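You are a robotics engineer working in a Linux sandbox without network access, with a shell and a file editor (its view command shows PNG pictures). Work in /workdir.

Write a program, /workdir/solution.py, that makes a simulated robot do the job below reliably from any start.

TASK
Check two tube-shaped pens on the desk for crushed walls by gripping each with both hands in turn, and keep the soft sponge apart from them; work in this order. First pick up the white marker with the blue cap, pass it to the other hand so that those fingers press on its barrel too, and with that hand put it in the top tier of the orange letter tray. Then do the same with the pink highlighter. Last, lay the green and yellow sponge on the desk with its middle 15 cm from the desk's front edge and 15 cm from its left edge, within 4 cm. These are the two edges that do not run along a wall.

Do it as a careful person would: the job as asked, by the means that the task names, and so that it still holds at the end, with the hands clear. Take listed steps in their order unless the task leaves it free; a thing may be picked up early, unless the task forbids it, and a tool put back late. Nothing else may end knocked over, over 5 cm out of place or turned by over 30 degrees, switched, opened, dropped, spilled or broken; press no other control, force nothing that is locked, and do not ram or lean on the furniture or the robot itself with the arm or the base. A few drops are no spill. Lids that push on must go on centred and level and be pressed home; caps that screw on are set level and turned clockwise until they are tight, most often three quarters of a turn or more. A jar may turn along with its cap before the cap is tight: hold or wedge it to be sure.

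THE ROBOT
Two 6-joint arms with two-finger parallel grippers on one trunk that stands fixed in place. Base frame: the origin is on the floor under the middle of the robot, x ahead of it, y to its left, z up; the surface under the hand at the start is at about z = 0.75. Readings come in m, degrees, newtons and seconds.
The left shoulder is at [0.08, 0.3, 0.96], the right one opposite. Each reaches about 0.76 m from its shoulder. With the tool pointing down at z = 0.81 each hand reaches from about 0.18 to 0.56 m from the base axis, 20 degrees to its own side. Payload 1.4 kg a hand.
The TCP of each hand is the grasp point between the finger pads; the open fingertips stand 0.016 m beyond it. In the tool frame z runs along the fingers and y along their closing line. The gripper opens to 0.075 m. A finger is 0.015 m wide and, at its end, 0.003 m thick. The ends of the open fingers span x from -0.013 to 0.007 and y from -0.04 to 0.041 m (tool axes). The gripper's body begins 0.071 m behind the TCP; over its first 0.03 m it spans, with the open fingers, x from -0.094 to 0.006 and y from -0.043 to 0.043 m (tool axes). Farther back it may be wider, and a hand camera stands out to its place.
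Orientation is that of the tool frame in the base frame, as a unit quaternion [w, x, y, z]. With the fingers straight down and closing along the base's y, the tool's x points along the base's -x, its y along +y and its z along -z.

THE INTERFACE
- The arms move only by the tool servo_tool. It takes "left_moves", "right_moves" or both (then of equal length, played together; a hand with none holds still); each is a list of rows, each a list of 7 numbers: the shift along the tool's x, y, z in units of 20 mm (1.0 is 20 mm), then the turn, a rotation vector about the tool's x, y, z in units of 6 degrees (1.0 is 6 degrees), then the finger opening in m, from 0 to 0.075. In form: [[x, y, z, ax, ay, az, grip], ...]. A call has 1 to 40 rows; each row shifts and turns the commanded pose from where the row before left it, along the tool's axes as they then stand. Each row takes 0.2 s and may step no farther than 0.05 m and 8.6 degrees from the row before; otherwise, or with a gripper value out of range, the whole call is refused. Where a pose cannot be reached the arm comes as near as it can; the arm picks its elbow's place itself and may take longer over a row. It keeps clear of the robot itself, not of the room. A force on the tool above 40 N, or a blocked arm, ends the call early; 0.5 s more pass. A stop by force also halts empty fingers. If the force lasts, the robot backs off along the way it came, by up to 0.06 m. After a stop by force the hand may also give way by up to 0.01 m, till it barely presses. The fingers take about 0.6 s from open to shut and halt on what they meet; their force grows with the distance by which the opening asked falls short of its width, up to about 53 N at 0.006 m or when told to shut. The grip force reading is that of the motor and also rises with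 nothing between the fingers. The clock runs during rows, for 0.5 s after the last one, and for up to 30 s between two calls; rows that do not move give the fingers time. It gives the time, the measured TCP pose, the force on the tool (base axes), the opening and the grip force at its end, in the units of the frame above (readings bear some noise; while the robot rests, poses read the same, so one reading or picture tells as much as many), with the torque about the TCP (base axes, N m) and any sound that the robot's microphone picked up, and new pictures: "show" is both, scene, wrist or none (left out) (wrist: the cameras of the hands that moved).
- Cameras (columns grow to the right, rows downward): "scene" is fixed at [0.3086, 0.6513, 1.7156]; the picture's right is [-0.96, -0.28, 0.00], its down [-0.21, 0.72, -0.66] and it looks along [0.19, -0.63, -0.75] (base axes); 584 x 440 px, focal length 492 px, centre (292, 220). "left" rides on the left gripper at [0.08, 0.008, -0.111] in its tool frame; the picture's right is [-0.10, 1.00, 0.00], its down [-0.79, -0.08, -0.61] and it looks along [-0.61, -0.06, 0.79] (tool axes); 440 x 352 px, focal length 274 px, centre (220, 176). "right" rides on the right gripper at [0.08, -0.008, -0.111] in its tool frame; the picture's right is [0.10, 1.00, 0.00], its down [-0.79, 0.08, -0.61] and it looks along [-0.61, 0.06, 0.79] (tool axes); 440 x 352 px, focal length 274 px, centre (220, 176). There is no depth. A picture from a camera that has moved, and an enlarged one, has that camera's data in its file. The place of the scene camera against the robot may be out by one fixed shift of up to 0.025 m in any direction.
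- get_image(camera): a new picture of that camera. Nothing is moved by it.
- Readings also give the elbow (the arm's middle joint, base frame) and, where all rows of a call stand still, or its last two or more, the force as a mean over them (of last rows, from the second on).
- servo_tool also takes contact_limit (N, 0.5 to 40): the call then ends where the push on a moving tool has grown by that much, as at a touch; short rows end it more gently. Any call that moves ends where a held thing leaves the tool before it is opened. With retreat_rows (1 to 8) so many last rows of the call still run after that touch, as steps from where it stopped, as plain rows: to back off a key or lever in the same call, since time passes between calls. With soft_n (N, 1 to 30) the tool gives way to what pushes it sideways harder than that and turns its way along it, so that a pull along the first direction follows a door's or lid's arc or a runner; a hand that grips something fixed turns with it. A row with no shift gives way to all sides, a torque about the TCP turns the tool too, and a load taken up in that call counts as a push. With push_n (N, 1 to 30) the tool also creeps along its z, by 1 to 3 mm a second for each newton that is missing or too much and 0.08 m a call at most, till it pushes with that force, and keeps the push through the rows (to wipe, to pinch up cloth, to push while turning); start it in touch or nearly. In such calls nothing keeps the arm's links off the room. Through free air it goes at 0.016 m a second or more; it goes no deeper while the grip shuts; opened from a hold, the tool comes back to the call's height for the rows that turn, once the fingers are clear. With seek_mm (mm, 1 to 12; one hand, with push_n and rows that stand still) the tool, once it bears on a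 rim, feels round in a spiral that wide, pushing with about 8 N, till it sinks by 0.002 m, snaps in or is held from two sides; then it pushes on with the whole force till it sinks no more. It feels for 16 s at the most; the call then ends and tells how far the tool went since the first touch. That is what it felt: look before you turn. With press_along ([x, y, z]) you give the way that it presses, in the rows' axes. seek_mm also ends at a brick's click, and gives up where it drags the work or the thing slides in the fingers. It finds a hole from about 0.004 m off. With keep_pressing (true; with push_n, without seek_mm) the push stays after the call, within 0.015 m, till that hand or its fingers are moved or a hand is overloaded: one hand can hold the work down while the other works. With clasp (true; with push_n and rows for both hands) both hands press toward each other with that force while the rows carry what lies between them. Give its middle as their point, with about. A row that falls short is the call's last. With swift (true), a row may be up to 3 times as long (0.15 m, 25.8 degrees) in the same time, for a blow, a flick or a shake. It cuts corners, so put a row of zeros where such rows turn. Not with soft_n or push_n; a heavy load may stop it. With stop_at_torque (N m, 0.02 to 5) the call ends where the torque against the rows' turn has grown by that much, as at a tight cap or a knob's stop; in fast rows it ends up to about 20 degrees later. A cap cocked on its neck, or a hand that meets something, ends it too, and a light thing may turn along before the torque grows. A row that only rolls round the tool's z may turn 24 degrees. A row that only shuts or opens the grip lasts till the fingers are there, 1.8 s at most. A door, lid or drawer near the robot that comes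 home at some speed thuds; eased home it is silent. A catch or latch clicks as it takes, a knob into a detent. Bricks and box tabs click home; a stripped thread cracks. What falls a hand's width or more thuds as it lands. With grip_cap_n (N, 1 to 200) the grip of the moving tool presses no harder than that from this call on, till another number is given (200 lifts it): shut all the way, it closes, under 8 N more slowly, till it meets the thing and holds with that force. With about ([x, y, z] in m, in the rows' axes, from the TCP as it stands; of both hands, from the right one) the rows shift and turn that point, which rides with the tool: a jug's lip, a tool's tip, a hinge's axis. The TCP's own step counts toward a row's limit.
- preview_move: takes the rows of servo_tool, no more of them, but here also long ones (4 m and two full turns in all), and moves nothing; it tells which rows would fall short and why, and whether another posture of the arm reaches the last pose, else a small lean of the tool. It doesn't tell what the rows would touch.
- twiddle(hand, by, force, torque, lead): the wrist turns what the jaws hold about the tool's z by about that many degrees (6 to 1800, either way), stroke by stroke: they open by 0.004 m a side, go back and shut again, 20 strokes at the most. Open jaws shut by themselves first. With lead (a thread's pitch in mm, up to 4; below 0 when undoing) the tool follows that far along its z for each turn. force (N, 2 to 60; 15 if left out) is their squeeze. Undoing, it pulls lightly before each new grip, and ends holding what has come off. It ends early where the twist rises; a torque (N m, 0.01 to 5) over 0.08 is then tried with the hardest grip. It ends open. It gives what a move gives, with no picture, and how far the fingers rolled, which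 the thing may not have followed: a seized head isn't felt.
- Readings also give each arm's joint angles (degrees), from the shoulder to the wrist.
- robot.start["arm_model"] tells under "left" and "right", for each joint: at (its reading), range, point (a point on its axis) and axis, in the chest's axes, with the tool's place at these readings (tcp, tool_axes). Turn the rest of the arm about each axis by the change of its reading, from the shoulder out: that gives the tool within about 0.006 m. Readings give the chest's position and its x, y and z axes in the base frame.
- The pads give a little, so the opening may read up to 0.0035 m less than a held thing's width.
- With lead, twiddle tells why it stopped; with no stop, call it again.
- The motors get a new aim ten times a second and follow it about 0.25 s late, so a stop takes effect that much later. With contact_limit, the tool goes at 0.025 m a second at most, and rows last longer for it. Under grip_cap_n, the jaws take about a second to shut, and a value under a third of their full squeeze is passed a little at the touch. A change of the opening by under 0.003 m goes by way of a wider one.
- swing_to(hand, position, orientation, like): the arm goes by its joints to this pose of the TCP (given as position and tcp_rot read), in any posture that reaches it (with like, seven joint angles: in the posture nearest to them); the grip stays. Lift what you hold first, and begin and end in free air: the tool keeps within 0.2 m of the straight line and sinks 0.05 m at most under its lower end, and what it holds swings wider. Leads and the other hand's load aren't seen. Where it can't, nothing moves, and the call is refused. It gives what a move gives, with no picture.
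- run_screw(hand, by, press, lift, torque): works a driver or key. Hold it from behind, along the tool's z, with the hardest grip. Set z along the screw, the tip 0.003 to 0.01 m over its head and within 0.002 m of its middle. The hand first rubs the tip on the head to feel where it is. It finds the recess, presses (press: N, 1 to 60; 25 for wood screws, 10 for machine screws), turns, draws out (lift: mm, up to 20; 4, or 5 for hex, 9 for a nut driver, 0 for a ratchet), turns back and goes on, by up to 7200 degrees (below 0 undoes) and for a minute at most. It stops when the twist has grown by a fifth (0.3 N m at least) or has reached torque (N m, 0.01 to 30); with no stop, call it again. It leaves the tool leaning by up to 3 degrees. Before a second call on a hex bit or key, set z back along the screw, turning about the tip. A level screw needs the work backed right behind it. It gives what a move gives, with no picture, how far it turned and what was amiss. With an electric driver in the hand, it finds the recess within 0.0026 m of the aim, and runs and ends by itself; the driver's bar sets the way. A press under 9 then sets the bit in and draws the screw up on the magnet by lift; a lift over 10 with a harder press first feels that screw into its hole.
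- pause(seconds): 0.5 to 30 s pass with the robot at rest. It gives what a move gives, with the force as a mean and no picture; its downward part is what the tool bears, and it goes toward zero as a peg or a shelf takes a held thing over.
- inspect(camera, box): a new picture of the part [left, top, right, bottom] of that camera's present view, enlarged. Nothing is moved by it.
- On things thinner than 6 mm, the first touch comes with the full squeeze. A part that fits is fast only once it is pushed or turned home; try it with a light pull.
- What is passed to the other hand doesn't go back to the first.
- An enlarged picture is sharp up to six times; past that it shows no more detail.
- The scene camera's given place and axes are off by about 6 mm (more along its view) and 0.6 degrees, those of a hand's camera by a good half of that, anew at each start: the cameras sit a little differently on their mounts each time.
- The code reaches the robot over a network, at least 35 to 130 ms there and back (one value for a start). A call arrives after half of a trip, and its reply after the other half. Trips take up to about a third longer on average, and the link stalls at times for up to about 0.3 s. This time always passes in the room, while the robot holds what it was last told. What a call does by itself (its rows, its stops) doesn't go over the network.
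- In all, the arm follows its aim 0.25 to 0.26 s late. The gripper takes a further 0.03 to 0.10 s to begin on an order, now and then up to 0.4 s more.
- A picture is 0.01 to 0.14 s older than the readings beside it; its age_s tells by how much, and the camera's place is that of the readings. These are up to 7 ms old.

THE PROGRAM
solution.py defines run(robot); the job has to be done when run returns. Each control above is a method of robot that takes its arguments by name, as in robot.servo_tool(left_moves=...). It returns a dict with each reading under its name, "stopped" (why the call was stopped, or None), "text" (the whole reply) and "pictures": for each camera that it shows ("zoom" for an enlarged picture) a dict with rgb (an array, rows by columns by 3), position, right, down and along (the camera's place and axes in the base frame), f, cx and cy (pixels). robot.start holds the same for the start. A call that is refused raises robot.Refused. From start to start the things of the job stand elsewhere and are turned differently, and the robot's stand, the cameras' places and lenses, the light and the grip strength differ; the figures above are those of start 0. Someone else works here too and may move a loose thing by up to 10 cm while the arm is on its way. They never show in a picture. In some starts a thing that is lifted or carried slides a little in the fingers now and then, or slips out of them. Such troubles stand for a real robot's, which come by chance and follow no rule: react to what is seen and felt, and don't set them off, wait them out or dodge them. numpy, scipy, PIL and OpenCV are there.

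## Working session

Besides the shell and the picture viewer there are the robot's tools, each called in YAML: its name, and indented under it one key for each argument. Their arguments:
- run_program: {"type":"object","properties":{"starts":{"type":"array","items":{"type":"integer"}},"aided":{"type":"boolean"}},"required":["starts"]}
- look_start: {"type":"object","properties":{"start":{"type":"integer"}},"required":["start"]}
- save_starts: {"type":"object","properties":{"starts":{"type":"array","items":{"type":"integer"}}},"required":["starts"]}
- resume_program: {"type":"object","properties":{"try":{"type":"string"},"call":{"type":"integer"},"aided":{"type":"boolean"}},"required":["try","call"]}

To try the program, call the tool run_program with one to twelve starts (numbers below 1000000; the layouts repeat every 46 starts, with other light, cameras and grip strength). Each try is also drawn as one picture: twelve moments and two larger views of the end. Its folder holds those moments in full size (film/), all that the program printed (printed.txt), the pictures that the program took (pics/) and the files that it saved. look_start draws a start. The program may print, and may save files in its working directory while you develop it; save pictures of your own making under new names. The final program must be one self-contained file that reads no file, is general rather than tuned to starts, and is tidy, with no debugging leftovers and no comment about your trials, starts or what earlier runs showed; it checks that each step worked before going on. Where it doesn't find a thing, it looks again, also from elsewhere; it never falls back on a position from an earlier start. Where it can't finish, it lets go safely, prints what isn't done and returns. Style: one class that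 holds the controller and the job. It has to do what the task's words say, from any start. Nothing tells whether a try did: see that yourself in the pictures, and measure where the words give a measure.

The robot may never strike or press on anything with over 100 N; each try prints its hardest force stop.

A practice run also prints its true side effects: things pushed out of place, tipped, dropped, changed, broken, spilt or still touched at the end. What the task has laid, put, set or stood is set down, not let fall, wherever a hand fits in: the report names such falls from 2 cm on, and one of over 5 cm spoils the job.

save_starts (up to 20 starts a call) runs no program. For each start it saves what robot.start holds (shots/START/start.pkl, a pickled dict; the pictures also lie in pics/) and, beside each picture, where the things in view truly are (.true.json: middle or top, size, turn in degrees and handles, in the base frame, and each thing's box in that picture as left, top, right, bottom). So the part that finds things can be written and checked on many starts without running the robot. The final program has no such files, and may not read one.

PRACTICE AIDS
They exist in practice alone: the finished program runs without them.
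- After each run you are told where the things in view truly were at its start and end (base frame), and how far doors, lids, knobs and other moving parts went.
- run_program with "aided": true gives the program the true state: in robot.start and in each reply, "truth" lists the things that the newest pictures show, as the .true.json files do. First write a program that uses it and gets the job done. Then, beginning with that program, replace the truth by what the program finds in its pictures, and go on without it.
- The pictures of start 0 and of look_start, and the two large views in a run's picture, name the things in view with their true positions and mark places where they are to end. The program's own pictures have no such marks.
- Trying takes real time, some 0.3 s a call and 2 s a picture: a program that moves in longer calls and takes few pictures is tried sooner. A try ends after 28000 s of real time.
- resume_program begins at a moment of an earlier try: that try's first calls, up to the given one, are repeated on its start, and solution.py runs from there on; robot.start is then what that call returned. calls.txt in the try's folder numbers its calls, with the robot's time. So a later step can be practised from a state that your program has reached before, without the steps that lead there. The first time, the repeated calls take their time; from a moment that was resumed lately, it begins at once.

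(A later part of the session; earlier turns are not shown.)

```bash
cd /workdir && cat src/b_robot.py && cat src/c_vision.py
```

```text
# --------------------------------------------------------------- the robot

SIDE = {"left": 1, "right": -1}
OPEN = 0.075
DOWN = np.diag([-1.0, 1.0, -1.0, 1.0])
WRIST = np.array([-0.0436, 0.0, -0.1665])
UPPER_ARM, FOREARM, WRIST_LINK, SHOULDER_OFFSET = 0.264, 0.2523, 0.074, 0.02
# Joints: swing, shoulder, elbow (0 when stretched), wrist pitch, wrist yaw, roll.
JOINT_LOW = np.array([-140, -85, 16, -74, -88, -118])
JOINT_HIGH = np.array([140, 118, 160, 101, 88, 118])
JOINT_LAG = np.array([0.2, 0.65, 0.5, 0.4, 0.25, 0.35])
# A finger's sections: z, where it begins in x (it ends at FINGER_FRONT), its thickness.
FINGER = ((0.016, -0.005, 0.003), (0.006, -0.013, 0.005), (-0.006, -0.022, 0.008),
          (-0.018, -0.033, 0.013), (-0.031, -0.044, 0.02), (-0.042, -0.059, 0.027),
          (-0.05, -0.093, 0.027), (-0.062, -0.093, 0.027))
FINGER_FRONT = 0.007


def read_pose(reading, hand):
    w, x, y, z = reading[hand + "_tcp_rot"]
    pose = shift(*reading[hand + "_position"])
    pose[:3, :3] = Rotation.from_quat([x, y, z, w]).as_matrix()
    return pose


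def arm_base(hand):
    return np.array([0.06, 0.3 * SIDE[hand], 0.96])


def joints_for(hand, pose):
    """The joint angles that give a tool pose; out of reach, the elbow comes out as 0."""
    x, y, z = np.moveaxis(carry(pose, WRIST[None])[..., 0, :] - arm_base(hand), -1, 0)
    swing = np.degrees(np.arctan2(y, x))
    local = turn("z", -swing) @ pose
    lean = np.pi - np.arctan2(local[..., 0, 2], -local[..., 2, 2])
    local = turn("y", -np.degrees(lean)) @ local
    yaw = np.arctan2(-local[..., 1, 2], local[..., 2, 2])
    roll = np.arctan2(-local[..., 0, 1], local[..., 0, 0])
    out = np.hypot(x, y) - SHOULDER_OFFSET - WRIST_LINK * np.sin(lean)
    up = z - WRIST_LINK * np.cos(lean)
    elbow = np.arccos(np.clip((out ** 2 + up ** 2 - UPPER_ARM ** 2 - FOREARM ** 2)
                              / (2 * UPPER_ARM * FOREARM), -1, 1))
    shoulder = np.arctan2(out, up) - np.arctan2(FOREARM * np.sin(elbow),
                                                UPPER_ARM + FOREARM * np.cos(elbow))
    angles = np.degrees([shoulder, elbow, lean - shoulder - elbow, yaw, roll])
    return np.stack([swing, *angles], -1)


def link_poses(hand, joints):
    """The frames of upper arm, forearm, wrist link and tool."""
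    q = np.moveaxis(np.asarray(joints, float), -1, 0)
    upper = shift(*arm_base(hand)) @ turn("z", q[0]) @ shift(SHOULDER_OFFSET) @ turn("y", q[1])
    fore = upper @ shift(z=UPPER_ARM) @ turn("y", q[2])
    wrist = fore @ shift(z=FOREARM) @ turn("y", q[3])
    tool = wrist @ shift(z=WRIST_LINK) @ turn("x", q[4]) @ turn("z", q[5]) @ shift(*-WRIST)
    return upper, fore, wrist, tool


def pose_for(hand, joints):
    return link_poses(hand, joints)[-1]


def joint_room(hand, pose):
    """How many degrees the joint nearest to an end of its range has left."""
    joints = joints_for(hand, pose)
    return np.minimum(joints - JOINT_LOW, JOINT_HIGH - joints).min(-1)


def hand_spheres(hand, width):
    """Rows of x, y, z and radius that cover fingers, gripper and camera, in the tool's frame."""
    rows = []
    for z, back, thick in FINGER:
        radius = min(thick / 2, 0.006)
        count = int((FINGER_FRONT - back) / 0.014) + 2
        for x in np.linspace(back + radius, FINGER_FRONT - radius, count):
            rows += [[x, side * (width / 2 + y), z - radius, radius]
                     for side in (-1, 1) for y in {radius, thick - radius}]
    rows += [[x, y, -0.073, 0.012] for x in np.linspace(-0.083, -0.005, 5)
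             for y in np.linspace(-0.032, 0.032, 4)]
    rows += [[WRIST[0], 0, z, 0.031] for z in np.arange(-0.1, -0.19, -0.02)]
    rows += [[x, 0.008 * SIDE[hand], -0.12, 0.008] for x in np.arange(-0.01, 0.075, 0.013)]
    return np.array(rows + [[0.088, 0.008 * SIDE[hand], -0.12, 0.018]])


def arm_spheres(hand, pose, width):
    """Centres and radii of spheres that cover a whole arm with its tool at a pose."""
    upper, fore, wrist, _ = link_poses(hand, joints_for(hand, pose))
    groups = [
        (pose, hand_spheres(hand, width)),
        (wrist, np.array([[0, 0, 0, 0.046], [-0.03, 0, 0.035, 0.036],
                          [-0.06, 0, WRIST_LINK, 0.042]])),
        (fore, np.array([[-0.015, 0, z, 0.045] for z in np.linspace(0.02, 0.21, 6)])),
        (upper, np.array([[0, 0, z, 0.04] for z in np.linspace(0, UPPER_ARM, 7)]))]
    return (np.concatenate([carry(frame, rows[:, :3]) for frame, rows in groups], -2),
            np.concatenate([rows[:, 3] for _, rows in groups]))


# ------------------------------------------------------------------ vision

def camera_pose(picture):
    pose = shift(*picture["position"])
    axes = np.c_[picture["right"], picture["down"], picture["along"]]
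    pose[:3, :3] = Rotation.from_matrix(axes).as_matrix()
    return pose


def chroma(rgb):
    """Red and blue against green, as logarithms, and the brightness."""
    smooth = cv2.GaussianBlur(rgb.astype(np.float32), (0, 0), 0.8)
    log = np.log(smooth + 5)
    return log[..., 0] - log[..., 1], log[..., 2] - log[..., 1], smooth.max(-1)


def colour_cast(rgb):
    """The chroma of what is grey in a picture."""
    red, blue, bright = chroma(rgb)
    cast = np.zeros(2)
    for spread in (0.2, 0.1):
        grey = (np.hypot(red - cast[0], blue - cast[1]) < spread) & (bright > 20)
        cast = np.array([np.median(red[grey]), np.median(blue[grey])])
    return cast


def make_view(picture, pose, cast):
    """A picture as maps of how much each pixel shows each colour, with its camera."""
    red, blue, bright = chroma(picture["rgb"])
    red, blue = red - np.float32(cast[0]), blue - np.float32(cast[1])
    grey = ramp(np.hypot(red, blue), 0.28, 0.14)
    lit = ramp(bright / np.percentile(bright, 80), 0.4, 0.6)
    warm = ramp(red, -0.05, 0.03)
    colours = {
        "blue": ramp(0.87 * blue - 0.5 * red, 0.2, 0.34) * ramp(red, 0.04, -0.04)
        * ramp(blue, 0.05, 0.15),
        "pink": ramp(red + 0.5 * blue, 0.17, 0.31) * ramp(blue, -0.25, -0.15)
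        * ramp(blue - red, 0.1, 0.0),
        "green": ramp(-red, 0.08, 0.24) * ramp(-blue, 0.04, 0.14),
        "orange": ramp(-blue, 0.52, 0.66) * warm,
        "wood": ramp(-blue, 0.14, 0.26) * warm,
        "white": grey * lit,
    }
    vivid = np.maximum.reduce([colours[c] for c in ("blue", "pink", "green", "orange")])
    return SimpleNamespace(
        pose=pose, f=picture["f"], centre=np.array([picture["cx"], picture["cy"]]),
        size=np.array(bright.shape[::-1]), colours=colours, grey=grey, bright=bright,
        clear=np.maximum(lit, vivid))


def project(view, points):
    local = carry(inv(view.pose), np.atleast_2d(points))
    return local[..., :2] / np.maximum(local[..., 2:], 0.01) * view.f + view.centre


def on_level(view, pixels, z):
    """Where the rays through the pixels meet the level plane at height z."""
    pixels = np.atleast_2d(pixels)
    rays = np.c_[(pixels - view.centre) / view.f, np.ones(len(pixels))] @ view.pose[:3, :3].T
    eye = origin(view.pose)
    return eye + rays * (z - eye[2]) / np.minimum(rays[:, 2:], -1e-3)


def outline_points(name):
    return np.vstack([points for points, _ in THINGS[name].parts])


def crop(view, name, pose, margin, most=200):
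    """The part of a view round a thing, at most so many pixels wide; None if out of sight."""
    pixels = project(view, carry(pose, outline_points(name)))
    pad = margin * view.f / norm(origin(pose) - origin(view.pose)) + 3
    low = np.clip(pixels.min(0) - pad, 0, view.size).astype(int)
    high = np.clip(pixels.max(0) + pad, 0, view.size).astype(int)
    step = max(1, int(np.ceil((high - low).max() / most)))
    size = (high - low) // step
    if size.min() < 4:
        return None
    high = low + size * step

    def cut(image):
        part = image[low[1]:high[1], low[0]:high[0]].astype(np.float32)
        return cv2.resize(part, tuple(size), interpolation=cv2.INTER_AREA)

    return SimpleNamespace(
        pose=view.pose, f=view.f / step, centre=(view.centre - low) / step, size=size,
        key=cut(view.colours[THINGS[name].key]), white=cut(view.colours["white"]),
        clear=cut(view.clear))


def render(view, name, pose, fine=3):
    """How a thing would cover a view: its key-coloured and its white parts."""
    thing = THINGS[name]
    eye = origin(inv(pose) @ view.pose)
    image = np.zeros((view.size[1] * fine, view.size[0] * fine, 2), np.uint8)
    for points, colour in sorted(
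            thing.parts, key=lambda p: -norm(eye - np.clip(eye, p[0].min(0), p[0].max(0)))):
        pixels = np.clip(project(view, carry(pose, points)) * fine - 0.5, -30000, 30000)
        hull = cv2.convexHull(np.round(pixels * 16).astype(np.int32))
        ink = (255 * (colour == thing.key), 255 * (colour == "white"))
        cv2.fillConvexPoly(image, hull, ink, shift=4)
    image = cv2.resize(image, tuple(view.size), interpolation=cv2.INTER_AREA)
    return cv2.split(image.astype(np.float32) / 255)


def match(part, name, pose):
    """How well a pose explains a cropped view (0 to 1), and how much of the thing shows."""
    key, white = render(part, name, pose)
    agree = (np.minimum(key, part.key) * part.clear).sum()
    score = agree / ((np.maximum(key, part.key) * part.clear).sum() + 1)
    whiteness = ((white * part.white * part.clear).sum() + 1) / ((white * part.clear).sum() + 1)
    share = ramp(white.sum() / (key.sum() + 1), -0.2, 1.5)
    return SimpleNamespace(pose=pose, score=score * (1 - share * (1 - whiteness)),
                           shown=agree / (key.sum() + 1))


def fit(view, name, pose, doubt, blurs=(0.008, 0.003, 0.001)):
    """Move a pose till the thing's model lies on its picture.

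    doubt tells how far the pose may be off, along and about the thing's own axes.
    """
    doubt = np.array(doubt, float)
    free = np.flatnonzero(doubt)
    offset = np.zeros(6)
    reach = norm(outline_points(name), axis=1).max()
    for blur in blurs:
        part = crop(view, name, pose @ from_vector(offset), 3 * blur + 0.003,
                    220 if blur == blurs[-1] else 110)
        if part is None:
            return SimpleNamespace(pose=pose, score=0.0, shown=0.0)
        pixel = norm(origin(pose) - origin(view.pose)) / part.f
        sigma = max(blur / pixel, 0.8)
        weight = np.sqrt(25 * sigma / np.sqrt(part.key.sum() + 25))
        probes = max(0.7, 0.3 * sigma) * pixel * np.repeat([1, np.degrees(1.5 / reach)], 3)

        def residual(vector):
            key, white = render(part, name, pose @ from_vector(vector))
            wrong = np.dstack([key - part.key, 0.4 * white * (1 - part.white)])
            wrong = cv2.GaussianBlur(wrong * part.clear[..., None], (0, 0), sigma)
            return np.r_[weight * wrong.ravel(), vector[free] / doubt[free]]

        now = residual(offset)
        for _ in range(8):
            slopes = np.array([(residual(offset + probe) - residual(offset - probe)) / 2
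                               for probe in np.diag(probes)[free]])
            steps = np.linalg.solve(slopes @ slopes.T, -slopes @ now)
            trials = [offset + gain * steps @ np.diag(probes)[free] for gain in (0.4, 1, 2)]
            results = [residual(trial) for trial in trials]
            best = int(np.argmin([norm(result) for result in results]))
            if norm(results[best]) >= norm(now):
                break
            offset, now = trials[best], results[best]
            if np.abs(steps).max() < 0.3:
                break
    return match(part, name, pose @ from_vector(offset))


def search(view, name, level, within):
    """The best match for a thing lying on a level, where within(points) holds; or None."""
    thing = THINGS[name]
    z = level + thing.rest
    mask = (view.colours[thing.key] > 0.5).astype(np.uint8)
    _, _, stats, middles = cv2.connectedComponentsWithStats(mask)
    anchors = [points.mean(0) for points, colour in thing.parts if colour == thing.key]
    reach = norm(outline_points(name), axis=1).max()
    places = on_level(view, middles + 0.5, z)
    areas = stats[:, cv2.CC_STAT_AREA] * (norm(places - origin(view.pose), axis=1) / view.f) ** 2
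    blobs = [i for i in np.argsort(-areas) if i and areas[i] > 0.01 * reach ** 2
             and within(places[i])]
    guesses = []
    for blob in blobs[:4]:
        for anchor in anchors:
            place = on_level(view, middles[blob] + 0.5, z + anchor[2])[0]
            poses = shift(*place) @ turn("z", np.arange(0, 360, 12)) @ shift(*-anchor)
            part = crop(view, name, shift(*place), 1.8 * reach, 120)
            if part is not None:
                guesses.append(max((match(part, name, pose) for pose in poses), key=merit))
    guesses.sort(key=merit, reverse=True)
    fits = [fit(view, name, guess.pose, (reach, reach, 0, 0, 0, 30), (0.07 * reach, 0.015 * reach))
            for guess in guesses[:3]]
    return max(fits, key=merit, default=None)


def merit(found):
    return found.score * found.shown ** 0.3


def search_desk(view, near):
    """The best match for the desk's free corner, given a point on the desk by it."""
    cell, count = 0.005, 240
    clear = view.clear * (1 - cv2.dilate(view.colours["orange"], np.ones((5, 5), np.uint8)))
    evidence = ((2 * view.colours["wood"] - 1) * clear).astype(np.float32)
    x, y = grid(*[(np.arange(count) - count / 2) * cell] * 2)
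    inside = (np.hypot(x, y) < 0.55).reshape(count, count)
    best = None
    for angle in np.arange(-120, 31, 2):
        frame = shift(near[0], near[1], DESK_Z) @ turn("z", angle)
        pixels = project(view, carry(frame, np.c_[x, y, 0 * x])).astype(np.float32)
        plan = cv2.remap(evidence, pixels.reshape(count, count, 2), None, cv2.INTER_LINEAR)
        sums = (plan * inside)[::-1, ::-1].cumsum(0).cumsum(1)[::-1, ::-1]
        band = 8
        edges = 2 * sums[band:-band, band:-band] - sums[:-2 * band, :-2 * band] \
            - sums[2 * band:, 2 * band:]
        i, j = np.unravel_index(edges.argmax(), edges.shape)
        if best is None or edges[i, j] > best[0]:
            best = edges[i, j], frame @ shift(*(np.array([i, j]) + band - count / 2) * cell)
    return fit_desk(view, best[1])


def fit_desk(view, pose):
    """Fit the desk's corner to the strips of a view that lie along its two free edges."""
    columns, rows = np.meshgrid(*map(np.arange, view.size))
    pixels = np.c_[columns.ravel(), rows.ravel()] + 0.5
    local = carry(inv(pose), on_level(view, pixels, DESK_Z))[:, :2]
    strips = ((np.abs(local.min(1)) < 0.05) & (local.max(1) < 0.65)).reshape(rows.shape)
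    covers = np.maximum.reduce([view.colours[c] for c in ("orange", "green", "pink", "blue")])
    clear = view.clear * strips * (1 - cv2.dilate(covers, np.ones((5, 5), np.uint8)))
    edges = SimpleNamespace(**{**vars(view), "clear": clear})
    return fit(edges, "desk", pose, (0.05, 0.05, 0, 0, 0, 5), (0.012, 0.004))


def hide(view, centres, radii):
    """Mark the grey pixels round these spheres as telling nothing of what lies behind."""
    mask = np.zeros(view.clear.shape, np.uint8)
    sizes = (radii + 0.03) * view.f / norm(centres - origin(view.pose), axis=1)
    for (x, y), size in zip(project(view, centres), sizes):
        cv2.circle(mask, (int(x), int(y)), int(size), 1, -1)
    view.clear = view.clear * (1 - mask * view.grey)
```

```bash
cd /workdir && cat dev/base.py dev/tab.py dev/draw.py dev/mont.py; echo ------; cat dev/t7.py; echo -----; cat dev/t6.py; echo ----; cat dev/t3.py
```

```text
import pickle
import numpy as np
from scipy.spatial.transform import Rotation as Rot

def quat(q): return Rot.from_quat([q[1],q[2],q[3],q[0]]).as_matrix()
def rv(v): return Rot.from_rotvec(np.radians(v)).as_matrix()
DOWN=np.diag([-1.,1,-1])
def tool(yaw,pitch=0,roll=0):
    return rv([0,0,yaw])@rv([0,-pitch,0])@rv([roll,0,0])@DOWN
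class B:
    def __init__(s,robot):
        s.r=robot; s.last=robot.start; s.log=[('start',{},robot.start)]
        s.cmd={h:s.pose(h) for h in('left','right')}
        s.grip={h:.075 for h in s.cmd}
        s.T={t['name']:t for t in s.things(robot.start)}
    def things(s,r):
        t=r.get('truth',[])
        return t.get('things',[]) if isinstance(t,dict) else t
    def call(s,n,**k):
        r=getattr(s.r,n)(**k); s.log.append((n,k,r))
        if 'left_position' in r or 'right_position' in r: s.last={**s.last,**r}
        for t in s.things(r): s.T[t['name']]=t
        return r
    def pose(s,h): return np.array(s.last[h+'_position']),quat(s.last[h+'_tcp_rot'])
    def move(s,step=.03,ang=7,hold=0,**k):
        goals={h:k.pop(h) for h in('left','right') if h in k}
        n=1
        for h,(p,R) in goals.items():
            p0,R0=s.cmd[h]
            n=max(n,int(np.ceil(np.linalg.norm(p-p0)/step)),int(np.ceil(np.degrees(Rot.from_matrix(R0.T@R).magnitude())/ang)))
        for h,(p,R) in goals.items():
            p0,R0=s.cmd[h]; w=np.degrees(Rot.from_matrix(R0.T@R).as_rotvec())/n; rows=[]; Rc=R0
            for i in range(n):
                rows.append([*map(float,Rc.T@(np.array(p)-p0)/n/.02),*map(float,w/6),s.grip[h]]); Rc=Rc@rv(w)
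            k[h+'_moves']=rows+[[0]*6+[s.grip[h]]]*hold; s.cmd[h]=(np.array(p,float),R)
        r=s.call('servo_tool',**k)
        for h,(p,R) in goals.items():
            q,Q=s.pose(h)
            print('%.1f'%r['clock'],h,'cmd',np.round(p,3),'err mm',np.round((q-p)*1e3,1),'deg',np.round(np.degrees(Rot.from_matrix(Q@R.T).as_rotvec()),1),'F',r[h+'_contact_force'],'w',r[h+'_width'],r[h+'_gripper_force'],r[h+'_joint angles'],r['stopped'])
        return r
    def save(s): pickle.dump(s.log,open('log.pkl','wb'))
import json,pickle,glob,numpy as np
def truth(s):
    T={}
    for c in ['left','right','scene']:
        for t in json.load(open(f'/workdir/shots/{s}/pics/000_{c}.true.json'))['things']: T[t['name']]=t
    return T
def load(s): return pickle.load(open(f'/workdir/shots/{s}/start.pkl','rb'))
if __name__=='__main__':
  names=set()
  for s in range(60):
    T=truth(s); d=load(s); names|=set(T)
    def f(n):
        if n not in T: return '      --       '
        t=T[n]; c=t.get('centre',t.get('top')); return '%.3f %6.3f %4s'%(c[0],c[1],int(t.get('yaw',0)))
    p=d['pictures']['scene']
    print(s,'M',f('marker pen'),'H',f('highlighter'),'S',f('sponge')[:12],'E',f('eraser'),'T',f('third letter tray'),'D',f('desk top'),np.round(p['position'],2),int(p['f']))
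  print(names)
import cv2,numpy as np
def draw(G,im,v,n,pose,col=(255,0,0)):
    for pts,c in G['THINGS'][n].parts:
        u=np.clip(G['project'](v,G['carry'](pose,pts))-.5,-5000,5000)
        cv2.polylines(im,[cv2.convexHull(np.round(u*16).astype(np.int32))],True,col,1,cv2.LINE_AA,4)
import sys
from PIL import Image,ImageDraw
def mont(files,out,cols=3,scale=1.0,labels=None):
    ims=[(Image.open(f).convert('RGB') if isinstance(f,str) else Image.fromarray(f)) for f in files]
    ims=[i.resize((int(i.width*scale),int(i.height*scale)),Image.LANCZOS) for i in ims]
    w=max(i.width for i in ims);h=max(i.height for i in ims)
    im=Image.new('RGB',(w*min(cols,len(ims)),h*((len(ims)+cols-1)//cols)))
    for i,a in enumerate(ims):
        l=labels[i] if labels else (files[i][-28:] if isinstance(files[i],str) else str(i))
        ImageDraw.Draw(a).text((5,5),str(l),fill='red'); im.paste(a,(i%cols*w,i//cols*h))
    im.save(out)
if __name__=='__main__':
    mont(sys.argv[4:],sys.argv[1],int(sys.argv[2]),float(sys.argv[3]))
------
import sys,time,pickle; sys.path.insert(0,'/workdir/dev')
from tab import truth,load
exec(open('src/a_head.py').read()+open('src/b_robot.py').read()+open('src/c_vision.py').read())
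np.set_printoptions(precision=2,suppress=True,linewidth=200)
def tips(view,guess):
    out=[]
    for u in guess:
        r=int(view.f*.075); x,y=int(u[0]),int(u[1]); w=view.bright[y-r:y+r,x-r:x+r]
        dark=np.percentile(w[-3:],15); light=np.percentile(w[:r],50)
        n,lab=cv2.connectedComponents(cv2.morphologyEx((w<(dark+light)/2).astype(np.uint8),cv2.MORPH_OPEN,np.ones((3,3),np.uint8)))
        k=np.bincount(lab[-1],minlength=2)[1:].argmax()+1; ys,xs=np.nonzero(lab==k); top=ys<ys.min()+view.f*.011
        out.append([x-r+xs[top].mean()+.5,y-r+ys.min()])
    return np.array(out)
for h in SIDE:
  for zoom in(0,1):
    E=[]
    for s in (range(60) if not zoom else [22, 24, 53, 55, 44, 33, 5, 17, 41, 54]):
        d=load(s); p=d['pictures'][h]
        if zoom: p=pickle.load(open(f'runs/007_start{s}/log.pkl','rb'))[1+(h=='right')][2]['pictures']['zoom']
        M=inv(read_pose(d,h))@camera_pose(p); v=make_view(p,M,[0,0]); P=np.array([[.007,-.039,.016],[.007,.039,.016]]); u=tips(v,project(v,P))
        rays=np.c_[(u-v.centre)/v.f,[1,1]]; loc=carry(inv(M),P)
        Aa=np.vstack([[[1,0,-r[0]],[0,1,-r[1]]] for r in rays]); b=np.concatenate([[l[0]-r[0]*l[2],l[1]-r[1]*l[2]] for r,l in zip(rays,loc)])
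        x=np.linalg.lstsq(Aa,b,rcond=None)[0]; E.append([*x*1e3,norm(Aa@x-b)*1e3,s])
    E=np.array(E); print(h,zoom,to_vector(M)[:3]*1e3,np.median(E,0),E.std(0)); print(E[[22, 24, 53, 55, 44]] if not zoom else E[:5]); print('bad',E[(E[:,3]>1)|(abs(E[:,:3]).max(1)>8)])
-----
import sys,time,pickle; sys.path.insert(0,'/workdir/dev')
from tab import truth,load
exec(open('src/a_head.py').read()+open('src/b_robot.py').read()+open('src/c_vision.py').read())
from scipy.spatial.distance import cdist
np.set_printoptions(precision=1,suppress=True,linewidth=200)
q=np.array([10,20,70,30,25,-40.]); print(joints_for('left',pose_for('left',q)))
def Lp(r): return shift(-.021)@turn('x',r)@turn('y',-50)@DOWN@shift(.003,0,-.003)
def Rp(r,flip,th): return shift(.021)@turn('x',r)@turn('z',flip)@turn('y',-th)@DOWN@shift(.002,0,-.009)
A=hand_spheres('left',.045);B=hand_spheres('right',.035)
for flip in(0,180):
  for th in(0,15,30,45):
    print(flip,th,[int(1e3*(cdist(carry(Lp(psi),A[:,:3]),carry(Rp(0,flip,th),B[:,:3]))-A[:,3:]-B[:,3]).min()) for psi in range(0,181,20)])
for P in[(.38,-.15,.84),(.42,.08,.84),(.55,-.05,.84)]:
 for flip in(0,180):
  for th in(0,20,45):
    h,t,r,psi=grid(np.arange(-180,180,15),[-30,-15,0,15,30],np.arange(-90,91,15),[-140,-120,-100,-80,80,100,120,140])
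    F=shift(*P)@turn('z',h)@turn('y',t); L=F@Lp(r+psi); R=F@Rp(r,flip,th)
    room=np.minimum(joint_room('left',L),joint_room('right',R)); k=np.flatnonzero(room>8); res=[]
    for i in k:
        a,ra=arm_spheres('left',L[i],.045); b,rb=arm_spheres('right',R[i],.035)
        c=min((cdist(a,b)-ra[:,None]-rb).min(),(a[:,2]-ra).min()-.76,(b[:,2]-rb).min()-.76)
        res.append((min(c,.02)+min(room[i],25)*2e-4-abs(t[i])*1e-5,int(c*1e3),int(room[i]),int(h[i]),int(t[i]),int(r[i]),int(psi[i])))
    res.sort(reverse=True); print(P,flip,th,sum(x[1]>15 for x in res),[x[1:] for x in res[:3]])
----
import sys,time; sys.path.insert(0,'/workdir/dev')
from tab import truth,load
from mont import mont
exec(open('src/a_head.py').read()+open('src/b_robot.py').read()+open('src/c_vision.py').read())
from draw import *
NM={'marker':'marker pen','highlighter':'highlighter','sponge':'sponge','tray':'third letter tray'}
out=[];S=[int(a) for a in sys.argv[1:]] or range(60)
for s in S:
    d=load(s); T=truth(s); p=d['pictures']['scene']; v=make_view(p,camera_pose(p),colour_cast(p['rgb'])); line='%2d'%s; im=p['rgb'].copy(); t0=time.time()
    for h in SIDE: hide(v,*arm_spheres(h,read_pose(d,h),.075))
    im[v.clear<.5]//=2
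    F={};ref=None
    for n in ['tray','marker','highlighter','sponge']:
        f=search(v,n,DESK_Z,lambda p:p[0]>.1 and norm(p[:2])<1.2)
        if f is None: line+=' %s none'%n[0]; continue
        F[n]=f;t=T[NM[n]]; e=(origin(f.pose)-t.get('centre',t.get('top')))[:2]*1e3
        if 'corners' in t:
            c=np.array(t['corners'])[:,:2]; k=max([c[1]-c[0],c[2]-c[1]],key=norm); ey=(heading(f.pose)-np.degrees(np.arctan2(k[1],k[0]))+90)%180-90
        else: ey=(heading(f.pose)-t['yaw']-90*(n=='tray')+180)%360-180
        if ref is None: ref=e
        else: e=e-ref
        line+=' | %s %4d %4d %4d %.2f %.2f'%(n[0],*e,ey,f.score,f.shown); draw(globals(),im,v,n,f.pose)
    f=search_desk(v,np.mean([origin(F[n].pose) for n in F if n!='tray'],0)); draw(globals(),im,v,'desk',f.pose)
    line+=' | desk %.3f %.3f %.1f %.2f %.2f'%(*(origin(f.pose)[:2]-ref/1e3),heading(f.pose),f.score,f.shown)
    print(line,'%.1fs'%(time.time()-t0),flush=True); out.append(im)
mont(out[:9],'v/a.png',3,labels=list(S))
```

View /workdir/start0/pics/000_scene.png

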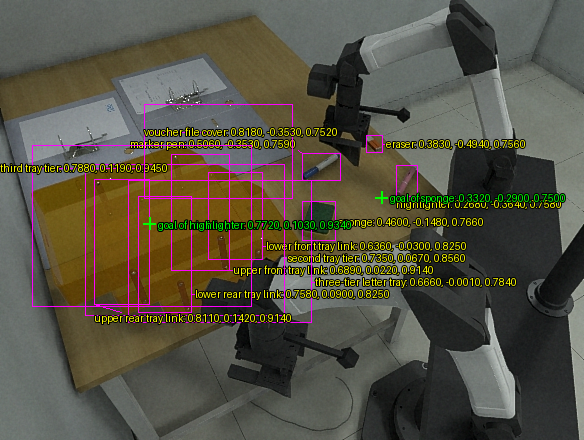

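```bash
cd /workdir && cat dev/geo.py; cat solution.py | tail -22; ls runs/005_start0 runs/005_start0/*/ runs/006_start26/pics runs/007_start5/pics; cat shots/0/pics/000_scene.true.json | head -c 3500
```

```text
import sys; sys.path.insert(0,'/workdir/dev')
import numpy as np
from base import *
from tab import *
def ik(side,p,R):
    p=np.asarray(p,float); W=p+R@np.array([-.0436,0,-.1665]); d=W-[.06,.3*side,.96]
    q1=np.arctan2(d[...,1],d[...,0]); o=np.zeros_like(q1); e=np.stack([np.cos(q1),np.sin(q1),o],-1); n=np.stack([-np.sin(q1),np.cos(q1),o],-1)
    z=R[...,2]; ze=(z*e).sum(-1); zn=(z*n).sum(-1); a=np.pi-np.arctan2(ze,-z[...,2])
    q5=np.arcsin(np.clip(zn,-1,1)); a5=e*np.cos(a)[...,None]-np.array([0,0,1])*np.sin(a)[...,None]
    q6=np.arctan2(-(R[...,1]*a5).sum(-1),(R[...,0]*a5).sum(-1))
    r=np.hypot(d[...,0],d[...,1])-.02-.074*np.sin(a); h=d[...,2]-.074*np.cos(a); D=np.hypot(r,h); A,B=.264,.2523
    g=np.arccos(np.clip((D*D-A*A-B*B)/(2*A*B),-1,1)); q2=np.arctan2(r,h)-np.arctan2(B*np.sin(g),A+B*np.cos(g))
    return np.degrees(np.stack([q1,q2,g,a-q2-g,q5,q6],-1))
LO=np.array([-140,-85,0,-88,-88,-118]);HI=np.array([140,118,161,88,88,118])
def margin(q): return np.minimum(q-LO,HI-q)
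def hand_pts(w):
    P=[]
    for z,x0,t in[(16,-4,3),(6,-12,5),(-6,-22,8),(-18,-33,13),(-31,-44,20),(-42,-59,27),(-50,-93,27),(-62,-93,27)]:
        for x in np.linspace(x0,7,int((7-x0)/12)+2):
            for s in(-1,1):
                P.append([x,s*(w*500+t),z])
                if t>10: P.append([x,s*(w*500+3),z])
    for z in(-64,-84):
        for x in np.linspace(-94,6,9):
            for y in np.linspace(-43,43,8): P.append([x,y,z])
    for z in np.arange(-95,-200,-15):
        for a in np.arange(12)*np.pi/6: P.append([-44+29*np.cos(a),29*np.sin(a),z])
    for x in np.arange(-10,80,10):
        for y in(-2,10): P+=[[x,y,-116],[x,y,-124]]
    for y in(-3,19): P+=[[73,y,-120],[103,y,-120],[88,y,-105],[88,y,-135]]
    return np.array(P)/1e3
def box(P,c,h):
    d=np.abs(P-c)-h; return np.linalg.norm(np.maximum(d,0),axis=-1)+np.minimum(d.max(-1),0)
def walls(P):
    Q=P.copy(); Q[...,1]=abs(Q[...,1]); out=[]
    for k in(0,1):
        S=Q+[.075*k,0,.089*k]
        ramp=((S[...,2]-.006)*.05-(S[...,0]+.176)*.058)/.0766
        out.append(np.maximum(box(S,[0,.126,.03],[.176,.003,.033]),ramp))
    out.append(box(S,[0,0,0],[.176,.126,.003]))
    return np.min(out,0)
if __name__=='__main__':
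    L=pickle.load(open('runs/005_start0/log.pkl','rb'))
    for n,k,r in L[-4:]: print(np.round(ik(-1,r['right_position'],quat(r['right_tcp_rot'])),1),r['right_joint angles'])
    H=hand_pts(.035)
    for s in[20,13,38,3,0,24,34]:
        t=truth(s)['third letter tray']; Rt=rv([0,0,t['yaw']+90]); o=np.array(t['top'])
        for near in(.022,.068):
          row=[]
          for th in(0,15,25,35,45,55):
            best=(-1,)
            U,V=np.meshgrid(np.arange(-.17,.1,.01),np.arange(-.05,.11,.01)); C=np.stack([U.ravel(),V.ravel(),U.ravel()*0],1)
            for yaw in range(-90,31,10):
              for roll in range(-40,41,10):
                for up in(0,6):
                  Rp=rv([0,0,yaw])@rv([0,-up,0]); R=Rp@rv([roll,0,0])@rv([0,-th,0])@DOWN
                  G=(H-[-.002,0,.008])@R.T; E=np.array([-near*Rp[:,0],(.135-near)*Rp[:,0]])
                  z=max(.009-E[0,2],-G[:12,2].min())
                  if z+E[:,2].mean()-.009>.012: continue
                  Cc=C+[0,0,z]; e=Cc[:,None]+E
                  m=np.minimum((e[...,0]+.176).min(1)-.015,(.123-abs(e[...,1])).min(1)-.009)
                  p=(Cc-R@[-.002,0,.008])@Rt.T+o
                  ok=np.ones(len(C),bool)
                  for dz in(0,.03):
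                    mg=margin(ik(1,p+[0,0,dz],Rt@R)); ok&=(mg.min(1)>4)&(mg[:,2]>20)
                  ok&=m>best[0]
                  if not ok.any(): continue
                  X=Cc[ok][:,None]+G; m=np.minimum(m[ok],walls(X).min(1)); m=np.minimum(m,box(X[:,H[:,2]<-.04],[0,0,-.001],[.176,.126,.002]).min(1)+.008); i=m.argmax()
                  if m[i]>best[0]: best=(m[i],*Cc[ok][i][:2],yaw,roll,up)
            row.append('%d:[%d|%d %d y%d r%d u%d]'%(th,best[0]*1e3,best[1]*100,best[2]*100,*best[3:]) if len(best)>1 else '%d:-'%th)
          print(s,near,*row,flush=True)
            k[h+'_moves']=rows+[[0]*6+[s.grip[h]]]*hold; s.cmd[h]=(np.array(p,float),R)
        r=s.call('servo_tool',**k)
        for h,(p,R) in goals.items():
            q,Q=s.pose(h)
            print('%.1f'%r['clock'],h,'cmd',np.round(p,3),'err mm',np.round((q-p)*1e3,1),'deg',np.round(np.degrees(Rot.from_matrix(Q@R.T).as_rotvec()),1),'F',r[h+'_contact_force'],'w',r[h+'_width'],r[h+'_gripper_force'],r[h+'_joint angles'],r['stopped'])
        return r
    def save(s): pickle.dump(s.log,open('log.pkl','wb'))
def proj(c,P):
    d=np.array(P)-c['position']; z=d@c['along']; return np.stack([c['cx']+c['f']*(d@c['right'])/z,c['cy']+c['f']*(d@c['down'])/z],-1)
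def run(robot):
    b=B(robot); c=robot.start['pictures']['scene']
    def zoom(P):
        u=proj(c,P); lo=np.clip(u.min(0),0,[584,440]); hi=np.clip(u.max(0),0,[584,440])
        b.call('inspect',camera='scene',box=[int(x) for x in (*lo,*hi)])
    try:
        for h in('left','right'): b.call('inspect',camera=h,box=[110,66,330,242])
        b.move(left=(np.array([.3,.3,1.08]),tool(0,45)),right=(np.array([.3,-.3,1.08]),tool(0,45)))
        for a in(40,80):
            d=.24*np.array([np.cos(np.radians(a)),np.sin(np.radians(a))])
            b.move(left=(np.array([.06+d[0],.3+d[1],1.08]),tool(a,45)),right=(np.array([.06+d[0],-.3-d[1],1.08]),tool(-a,45)))
        zoom([[x,y,z] for x in(.1,1.) for y in(-.6,.7) for z in(.75,.9)])
    finally: b.save()
runs/005_start0:
calls.txt
film
film.png
log.pkl
pics
printed.txt
solution.py

runs/005_start0/film/:
00_0s.png
01_10s.png
02_16s.png
03_27s.png
04_34s.png
05_38s.png
06_40s.png
07_45s.png
08_48s.png
09_52s.png
10_55s.png
11_57s.png

runs/005_start0/pics/:
000_left.json
000_left.png
000_right.json
000_right.png
000_scene.json
000_scene.png
004_zoom.json
004_zoom.png
005_zoom.json
005_zoom.png
006_zoom.json
006_zoom.png
007_zoom.json
007_zoom.png
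009_right.json
009_right.png
048_right.json
048_right.png
049_zoom.json
049_zoom.png
050_right.json
050_right.png
052_right.json
052_right.png
052_scene.json
052_scene.png
053_right.json
053_right.png
053_scene.json
053_scene.png
054_right.json
054_right.png
054_scene.json
054_scene.png
055_right.json
055_right.png
055_scene.json
055_scene.png
056_right.json
056_right.png
056_scene.json
056_scene.png
057_right.json
057_right.png
057_scene.json
057_scene.png
058_right.json
058_right.png
058_scene.json
058_scene.png
059_right.json
059_right.png
059_scene.json
059_scene.png
060_right.json
060_right.png
060_scene.json
060_scene.png
061_right.json
061_right.png
061_scene.json
061_scene.png
062_right.json
062_right.png
062_scene.json
062_scene.png
063_right.json
063_right.png
063_scene.json
063_scene.png

runs/006_start26/pics:
000_left.json
000_left.png
000_right.json
000_right.png
000_scene.json
000_scene.png
001_zoom.json
001_zoom.png
002_zoom.json
002_zoom.png
003_zoom.json
003_zoom.png
004_zoom.json
004_zoom.png
005_zoom.json
005_zoom.png
008_zoom.json
008_zoom.png
011_zoom.json
011_zoom.png
013_zoom.json
013_zoom.png
016_zoom.json
016_zoom.png

runs/007_start5/pics:
000_left.json
000_left.png
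000_right.json
000_right.png
000_scene.json
000_scene.png
001_zoom.json
001_zoom.png
002_zoom.json
002_zoom.png
007_zoom.json
007_zoom.png
{"time_s": 0.0, "things": [{"name": "marker pen", "centre": [0.506, -0.353, 0.759], "size": [0.135, 0.02, 0.018], "yaw": 60.0, "tilt": 0, "foot_top_z": [0.75, 0.768], "box": [302, 153, 340, 180]}, {"name": "third letter tray", "top": [0.772, 0.103, 0.934], "size": [0.246, 0.346], "yaw": -46.0}, {"name": "highlighter", "centre": [0.268, -0.364, 0.758], "size": [0.122, 0.017, 0.017], "yaw": 77.0, "tilt": 0, "foot_top_z": [0.75, 0.767], "box": [396, 165, 417, 196]}, {"name": "sponge", "centre": [0.46, -0.148, 0.766], "corners": [[0.489, -0.102, 0.753], [0.429, -0.104, 0.767], [0.432, -0.194, 0.779], [0.492, -0.192, 0.767]], "top_z": 0.782, "box": [302, 201, 335, 240]}, {"name": "desk top", "top": [0.894, -0.377, 0.75], "size": [1.207, 0.981], "yaw": -45.0}, {"name": "eraser", "centre": [0.383, -0.494, 0.756], "size": [0.062, 0.022, 0.012], "yaw": -45.0, "tilt": 0, "foot_top_z": [0.75, 0.762], "box": [366, 135, 382, 152]}, {"name": "lower front tray link", "centre": [0.636, -0.03, 0.825], "moves": "turns", "axis": [0.7, -0.71, 0.0], "pivot": [0.636, -0.03, 0.777], "now": 0.0, "shut_open": [0.0, 39.0], "box": [208, 172, 262, 259]}, {"name": "upper front tray link", "centre": [0.689, 0.022, 0.914], "moves": "turns", "axis": [0.7, -0.71, 0.0], "pivot": [0.689, 0.022, 0.866], "now": 0.0, "shut_open": [0.0, 39.0], "box": [171, 154, 229, 270]}, {"name": "second tray tier", "centre": [0.735, 0.067, 0.856], "handles": [[0.593, -0.072, 0.844]], "moves": "turns", "axis": [-0.7, 0.71, 0.0], "pivot": [0.636, -0.03, 0.874], "now": 0.0, "shut_open": [0.0, 39.0], "box": [85, 164, 284, 315]}, {"name": "three-tier letter tray", "centre": [0.666, -0.001, 0.784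], "size": [0.258, 0.358, 0.069], "yaw": -46.0, "tilt": 0, "foot_top_z": [0.75, 0.819], "box": [128, 180, 311, 322]}, {"name": "lower rear tray link", "centre": [0.758, 0.09, 0.825], "moves": "turns", "axis": [0.7, -0.71, 0.0], "pivot": [0.758, 0.09, 0.777], "now": 0.0, "shut_open": [0.0, 39.0], "box": [138, 196, 191, 312]}, {"name": "third tray tier", "centre": [0.788, 0.119, 0.945], "handles": [[0.646, -0.02, 0.933]], "moves": "turns", "axis": [-0.7, 0.71, 0.0], "pivot": [0.689, 0.022, 0.963], "now": 0.0, "shut_open": [0.0, 39.0], "box": [32, 145, 251, 306]}, {"name": "upper rear tray link", "centre": [0.811, 0.142, 0.914], "moves": "turns", "axis": [0.7, -0.71, 0.0], "pivot": [0.811, 0.142, 0.866], "now": 0.0, "shut_open": [0.0, 39.0], "box": [94, 179, 149, 304]}, {"name": "voucher file cover", "centre": [0.818, -0.353, 0.752], "handles": [[0.722, -0.258, 0.752]], "moves": "turns", "axis": [0.7, 0.71, 0.0], "pivot": [0.92, -0.453, 0.751], "now": -0.0, "shut_open": [101.0, 0.0], "box": [144, 104, 292, 198]}]}
```

```bash
cd /workdir && python dev/mont.py v/a.png 3 1.0 runs/005_start0/pics/048_right.png runs/005_start0/pics/050_right.png runs/005_start0/pics/053_right.png runs/005_start0/pics/056_right.png runs/005_start0/pics/060_right.png shots/0/pics/000_left.png; python dev/mont.py v/b.png 2 0.9 runs/006_start26/pics/008_zoom.png runs/006_start26/pics/011_zoom.png runs/006_start26/pics/013_zoom.png runs/006_start26/pics/016_zoom.png; cat runs/005_start0/printed.txt | tail -40 | cut -c1-220
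```

```text
21.3 right cmd [ 0.506 -0.353  0.863] err mm [1.6 1.5 4.7] deg [ 0.2 -0.4 -0.3] F [3.9, 0.3, 1.5] w 0.075 0.0 [-1.7, 48.4, 0.0, 61.4, 69.7, 89.8, -61.5] None
22.1 right cmd [ 0.506 -0.353  0.861] err mm [1.4 1.3 4.6] deg [ 0.2 -0.4 -0.3] F [0.7, 1.2, 2.3] w 0.075 0.0 [-1.7, 48.4, 0.0, 61.9, 69.3, 89.8, -61.5] None
22.9 right cmd [ 0.506 -0.353  0.859] err mm [1.5 1.4 5.8] deg [ 0.1 -0.5 -0.3] F [0.4, 0.3, 2.7] w 0.075 0.1 [-1.7, 48.5, 0.0, 62.1, 69.0, 89.8, -61.5] None
23.6 right cmd [ 0.508 -0.353  0.859] err mm [-0.5  1.3  4. ] deg [ 0.2 -0.1 -0.3] F [-6.1, 0.2, -0.7] w 0.075 0.0 [-1.7, 48.8, 0.0, 61.8, 69.2, 89.8, -61.5] None
24.4 right cmd [ 0.51  -0.353  0.859] err mm [0.  1.5 3.2] deg [ 0.3 -0.2 -0.3] F [-6.4, 0.2, 0.0] w 0.075 0.1 [-1.7, 49.5, 0.0, 60.8, 69.4, 89.8, -61.5] None
25.2 right cmd [ 0.512 -0.353  0.859] err mm [-0.3  1.5  3.4] deg [ 0.3 -0.2 -0.3] F [-11.4, -0.1, -1.2] w 0.075 0.1 [-1.7, 50.0, 0.0, 59.9, 69.9, 89.8, -61.5] None
25.9 right cmd [ 0.514 -0.353  0.859] err mm [-0.5  1.   3.4] deg [ 0.3 -0.2 -0.3] F [-7.3, 0.8, -0.6] w 0.075 0.1 [-1.7, 50.5, 0.0, 58.9, 70.3, 89.8, -61.5] None
26.7 right cmd [ 0.516 -0.353  0.859] err mm [-0.6  1.   3.4] deg [ 0.2 -0.3 -0.2] F [-6.9, 1.0, -0.4] w 0.075 0.1 [-1.7, 51.1, 0.0, 57.9, 70.7, 89.8, -61.5] None
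27.5 right cmd [ 0.514 -0.353  0.859] err mm [1.7 1.5 3.5] deg [ 0.1 -0.5 -0.2] F [1.6, 0.6, 1.2] w 0.075 0.0 [-1.7, 51.0, 0.0, 57.9, 70.6, 89.8, -61.5] None
28.3 right cmd [ 0.512 -0.353  0.859] err mm [0.3 1.3 0. ] deg [ 0.2  0.4 -0.3] F [3.0, -0.2, -0.8] w 0.075 0.1 [-1.7, 51.0, 0.0, 58.8, 70.5, 89.8, -61.5] None
29.0 right cmd [ 0.51  -0.353  0.859] err mm [-0.2  1.3 -3.8] deg [ 0.2  0.8 -0.3] F [5.3, -0.3, 0.2] w 0.075 0.0 [-1.7, 51.0, 0.0, 59.7, 70.1, 89.8, -61.5] None
29.8 right cmd [ 0.508 -0.353  0.859] err mm [-0.5  1.6 -5.8] deg [ 0.2  1.  -0.3] F [11.1, -0.5, -0.1] w 0.075 0.2 [-1.7, 50.7, 0.0, 60.7, 69.6, 89.8, -61.5] None
30.6 right cmd [ 0.506 -0.353  0.859] err mm [-0.7  1.4 -5.5] deg [ 0.2  1.  -0.3] F [6.5, 0.6, 0.4] w 0.075 0.0 [-1.7, 50.1, 0.0, 61.9, 69.1, 89.8, -61.5] None
31.6 right cmd [ 0.506 -0.353  0.809] err mm [3.7 1.  8.2] deg [ 0.2 -1.  -0.3] F [2.8, 0.2, 2.1] w 0.075 0.1 [-1.8, 51.1, 0.0, 68.3, 59.7, 89.8, -61.5] None
(352, 440, 3)
33.0 right cmd [ 0.506 -0.353  0.771] err mm [3.1 1.  7. ] deg [ 0.2 -0.7 -0.3] F [-2.8, 0.8, 3.0] w 0.075 0.0 [-1.8, 54.6, 0.0, 71.2, 53.6, 89.8, -61.5] None
34.2 right cmd [ 0.506 -0.353  0.771] err mm [1.1 1.  3.7] deg [ 0.3 -0.5 -0.3] F [-1.3, 0.3, 1.5] w 0.0156 53.0 [-1.8, 54.6, 0.0, 72.0, 53.0, 89.8, -61.5] None
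{'name': 'marker pen', 'centre': [0.506, -0.353, 0.759], 'size': [0.135, 0.02, 0.018], 'yaw': 58.0, 'tilt': 1, 'foot_top_z': [0.75, 0.768]}
35.4 right cmd [ 0.506 -0.353  0.859] err mm [-2.   1.2 -7.1] deg [ 0.3  0.9 -0.3] F [-1.2, 0.9, -1.8] w 0.0156 52.7 [-1.8, 49.7, 0.0, 62.9, 68.3, 89.8, -61.5] None
   pen in tool [ 1.5 -0.  15.9] base [ -1.   -1.2 -15.9] {'name': 'marker pen', 'centre': [0.503, -0.353, 0.836], 'size': [0.135, 0.02, 0.018], 'yaw': 58.0, 'tilt': 1, 'foot_top_z': [0.826, 0.845]}
37.8 right cmd [ 0.4 -0.3  0.9] err mm [ 0.6 -0.3 -2.7] deg [0.2 0.6 0.2] F [5.6, -0.6, -0.2] w 0.0156 53.0 [-0.1, 27.4, 0.0, 89.4, 63.8, 89.8, -0.3] None
   pen in tool [ 1.5 -1.8 14.3] base [ -1.6  -1.7 -14.3] {'name': 'marker pen', 'centre': [0.399, -0.302, 0.883], 'size': [0.135, 0.02, 0.018], 'yaw': -2.0, 'tilt': 3, 'foot_top_z': [0.871, 0.896]}
40.2 right cmd [ 0.4 -0.3  0.9] err mm [-0.8  2.  -2.9] deg [0.3 0.8 0.7] F [2.0, -0.4, 0.0] w 0.0156 52.7 [-5.8, 23.0, 0.0, 95.9, 61.8, 89.8, 53.6] None
   pen in tool [ 0.8  0.5 13.1] base [ -0.2   1.  -13.1] {'name': 'marker pen', 'centre': [0.399, -0.297, 0.884], 'size': [0.135, 0.02, 0.018], 'yaw': -61.0, 'tilt': 5, 'foot_top_z': [0.869, 0.899]}
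43.0 right cmd [ 0.4 -0.3  0.9] err mm [-0.4  0.1 -1.8] deg [-0.2  0.7 -0.4] F [3.9, 0.4, 0.5] w 0.0156 53.0 [0.3, -8.4, 0.0, 140.6, 3.5, 90.6, 0.4] None
   pen in tool [ 3.9  0.  14.6] base [  7.4  -0.1 -13.2] {'name': 'marker pen', 'centre': [0.407, -0.3, 0.885], 'size': [0.135, 0.02, 0.018], 'yaw': -3.0, 'tilt': 42, 'foot_top_z': [0.833, 0.936]}
44.8 right cmd [ 0.55 -0.3   0.95] err mm [-0.9 -0.3  2.3] deg [-0.1 -0.3 -0.3] F [-6.6, 0.0, -1.7] w 0.0156 52.5 [0.0, 18.5, 0.0, 98.5, 17.7, 90.3, 0.1] None
   pen in tool [ 3.9 -2.6 15. ] base [  7.9  -2.7 -13.3] {'name': 'marker pen', 'centre': [0.557, -0.303, 0.939], 'size': [0.135, 0.02, 0.018], 'yaw': -3.0, 'tilt': 42, 'foot_top_z': [0.887, 0.992]}
46.2 right cmd [ 0.65 -0.3   0.95] err mm [-2.1 -0.9  3.4] deg [-0.1 -0.3 -0.3] F [-10.6, -0.5, -3.0] w 0.0156 53.1 [0.0, 41.7, 0.0, 62.8, 30.1, 90.3, 0.1] None
   pen in tool [ 3.8 -4.  15.2] base [  8.1  -4.1 -13.4] {'name': 'marker pen', 'centre': [0.656, -0.305, 0.94], 'size': [0.135, 0.02, 0.018], 'yaw': -3.0, 'tilt': 42, 'foot_top_z': [0.888, 0.992]}
47.8 right cmd [ 0.55 -0.3   0.95] err mm [ 1.2 -0.4 -5.7] deg [-0.1  1.2 -0.2] F [7.0, -0.4, -2.7] w 0.0156 52.9 [0.1, 15.0, 0.0, 134.6, -48.3, 90.4, 0.0] None
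   pen in tool [ 5.5 -1.5 15.2] base [13.8 -1.6 -8.3] {'name': 'marker pen', 'centre': [0.565, -0.302, 0.936], 'size': [0.135, 0.02, 0.018], 'yaw': -7.0, 'tilt': 76, 'foot_top_z': [0.868, 1.004]}
50.2 right cmd [ 0.4  -0.1   0.95] err mm [-0.7 -2.4 -7.4] deg [-0.1  1.  -0.6] F [1.1, -0.3, -1.5] w 0.0156 53.0 [23.9, -6.0, 0.0, 137.5, -8.9, 72.2, -10.3] None
   pen in tool [ 6.7 -1.7 11.5] base [  5.7   3.4 -11.6] {'name': 'marker pen', 'centre': [0.405, -0.099, 0.931], 'size': [0.135, 0.02, 0.018], 'yaw': 40.0, 'tilt': 57, 'foot_top_z': [0.87, 0.993]}
51.8 right cmd [ 0.4  -0.1   0.95] err mm [-0.7 -0.2 -0.7] deg [-0.3  0.4 -0.3] F [-3.5, 0.9, -0.9] w 0.0156 53.4 [14.2, 6.5, 0.0, 118.3, 20.0, 38.1, -47.8] None
   pen in tool [ 2.4  2.7 10.5] base [-1.3  8.2 -7.3] {'name': 'marker pen', 'centre': [0.398, -0.092, 0.942], 'size': [0.135, 0.02, 0.018], 'yaw': 74.0, 'tilt': 59, 'foot_top_z': [0.88, 1.005]}
54.6 right cmd [ 0.4 -0.1  0.9] err mm [ 0.2 -0.7  2.1] deg [ 0.4 -0.2  0. ] F [-6.5, -3.5, -2.5] w 0.0156 52.7 [30.2, 38.8, 0.0, 70.2, 70.6, 89.7, 0.2] None
   pen in tool [ 3.3 -3.2 15.1] base [ -1.2  -4.3 -15.1] {'name': 'marker pen', 'centre': [0.399, -0.105, 0.887], 'size': [0.135, 0.02, 0.018], 'yaw': 28.0, 'tilt': 2, 'foot_top_z': [0.876, 0.899]}
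56.8 right cmd [ 0.3  -0.3   0.85] err mm [ 1.1  1.1 -1.1] deg [-0.1  0.6 -0.3] F [3.8, 0.0, -1.4] w 0.0156 52.7 [0.2, 11.3, 0.0, 123.6, 45.8, 90.0, 0.5] None
   pen in tool [ 1.   0.9 13.9] base [ -1.1   0.9 -13.9] {'name': 'marker pen', 'centre': [0.3, -0.298, 0.835], 'size': [0.135, 0.02, 0.018], 'yaw': -3.0, 'tilt': 3, 'foot_top_z': [0.822, 0.847]}
```

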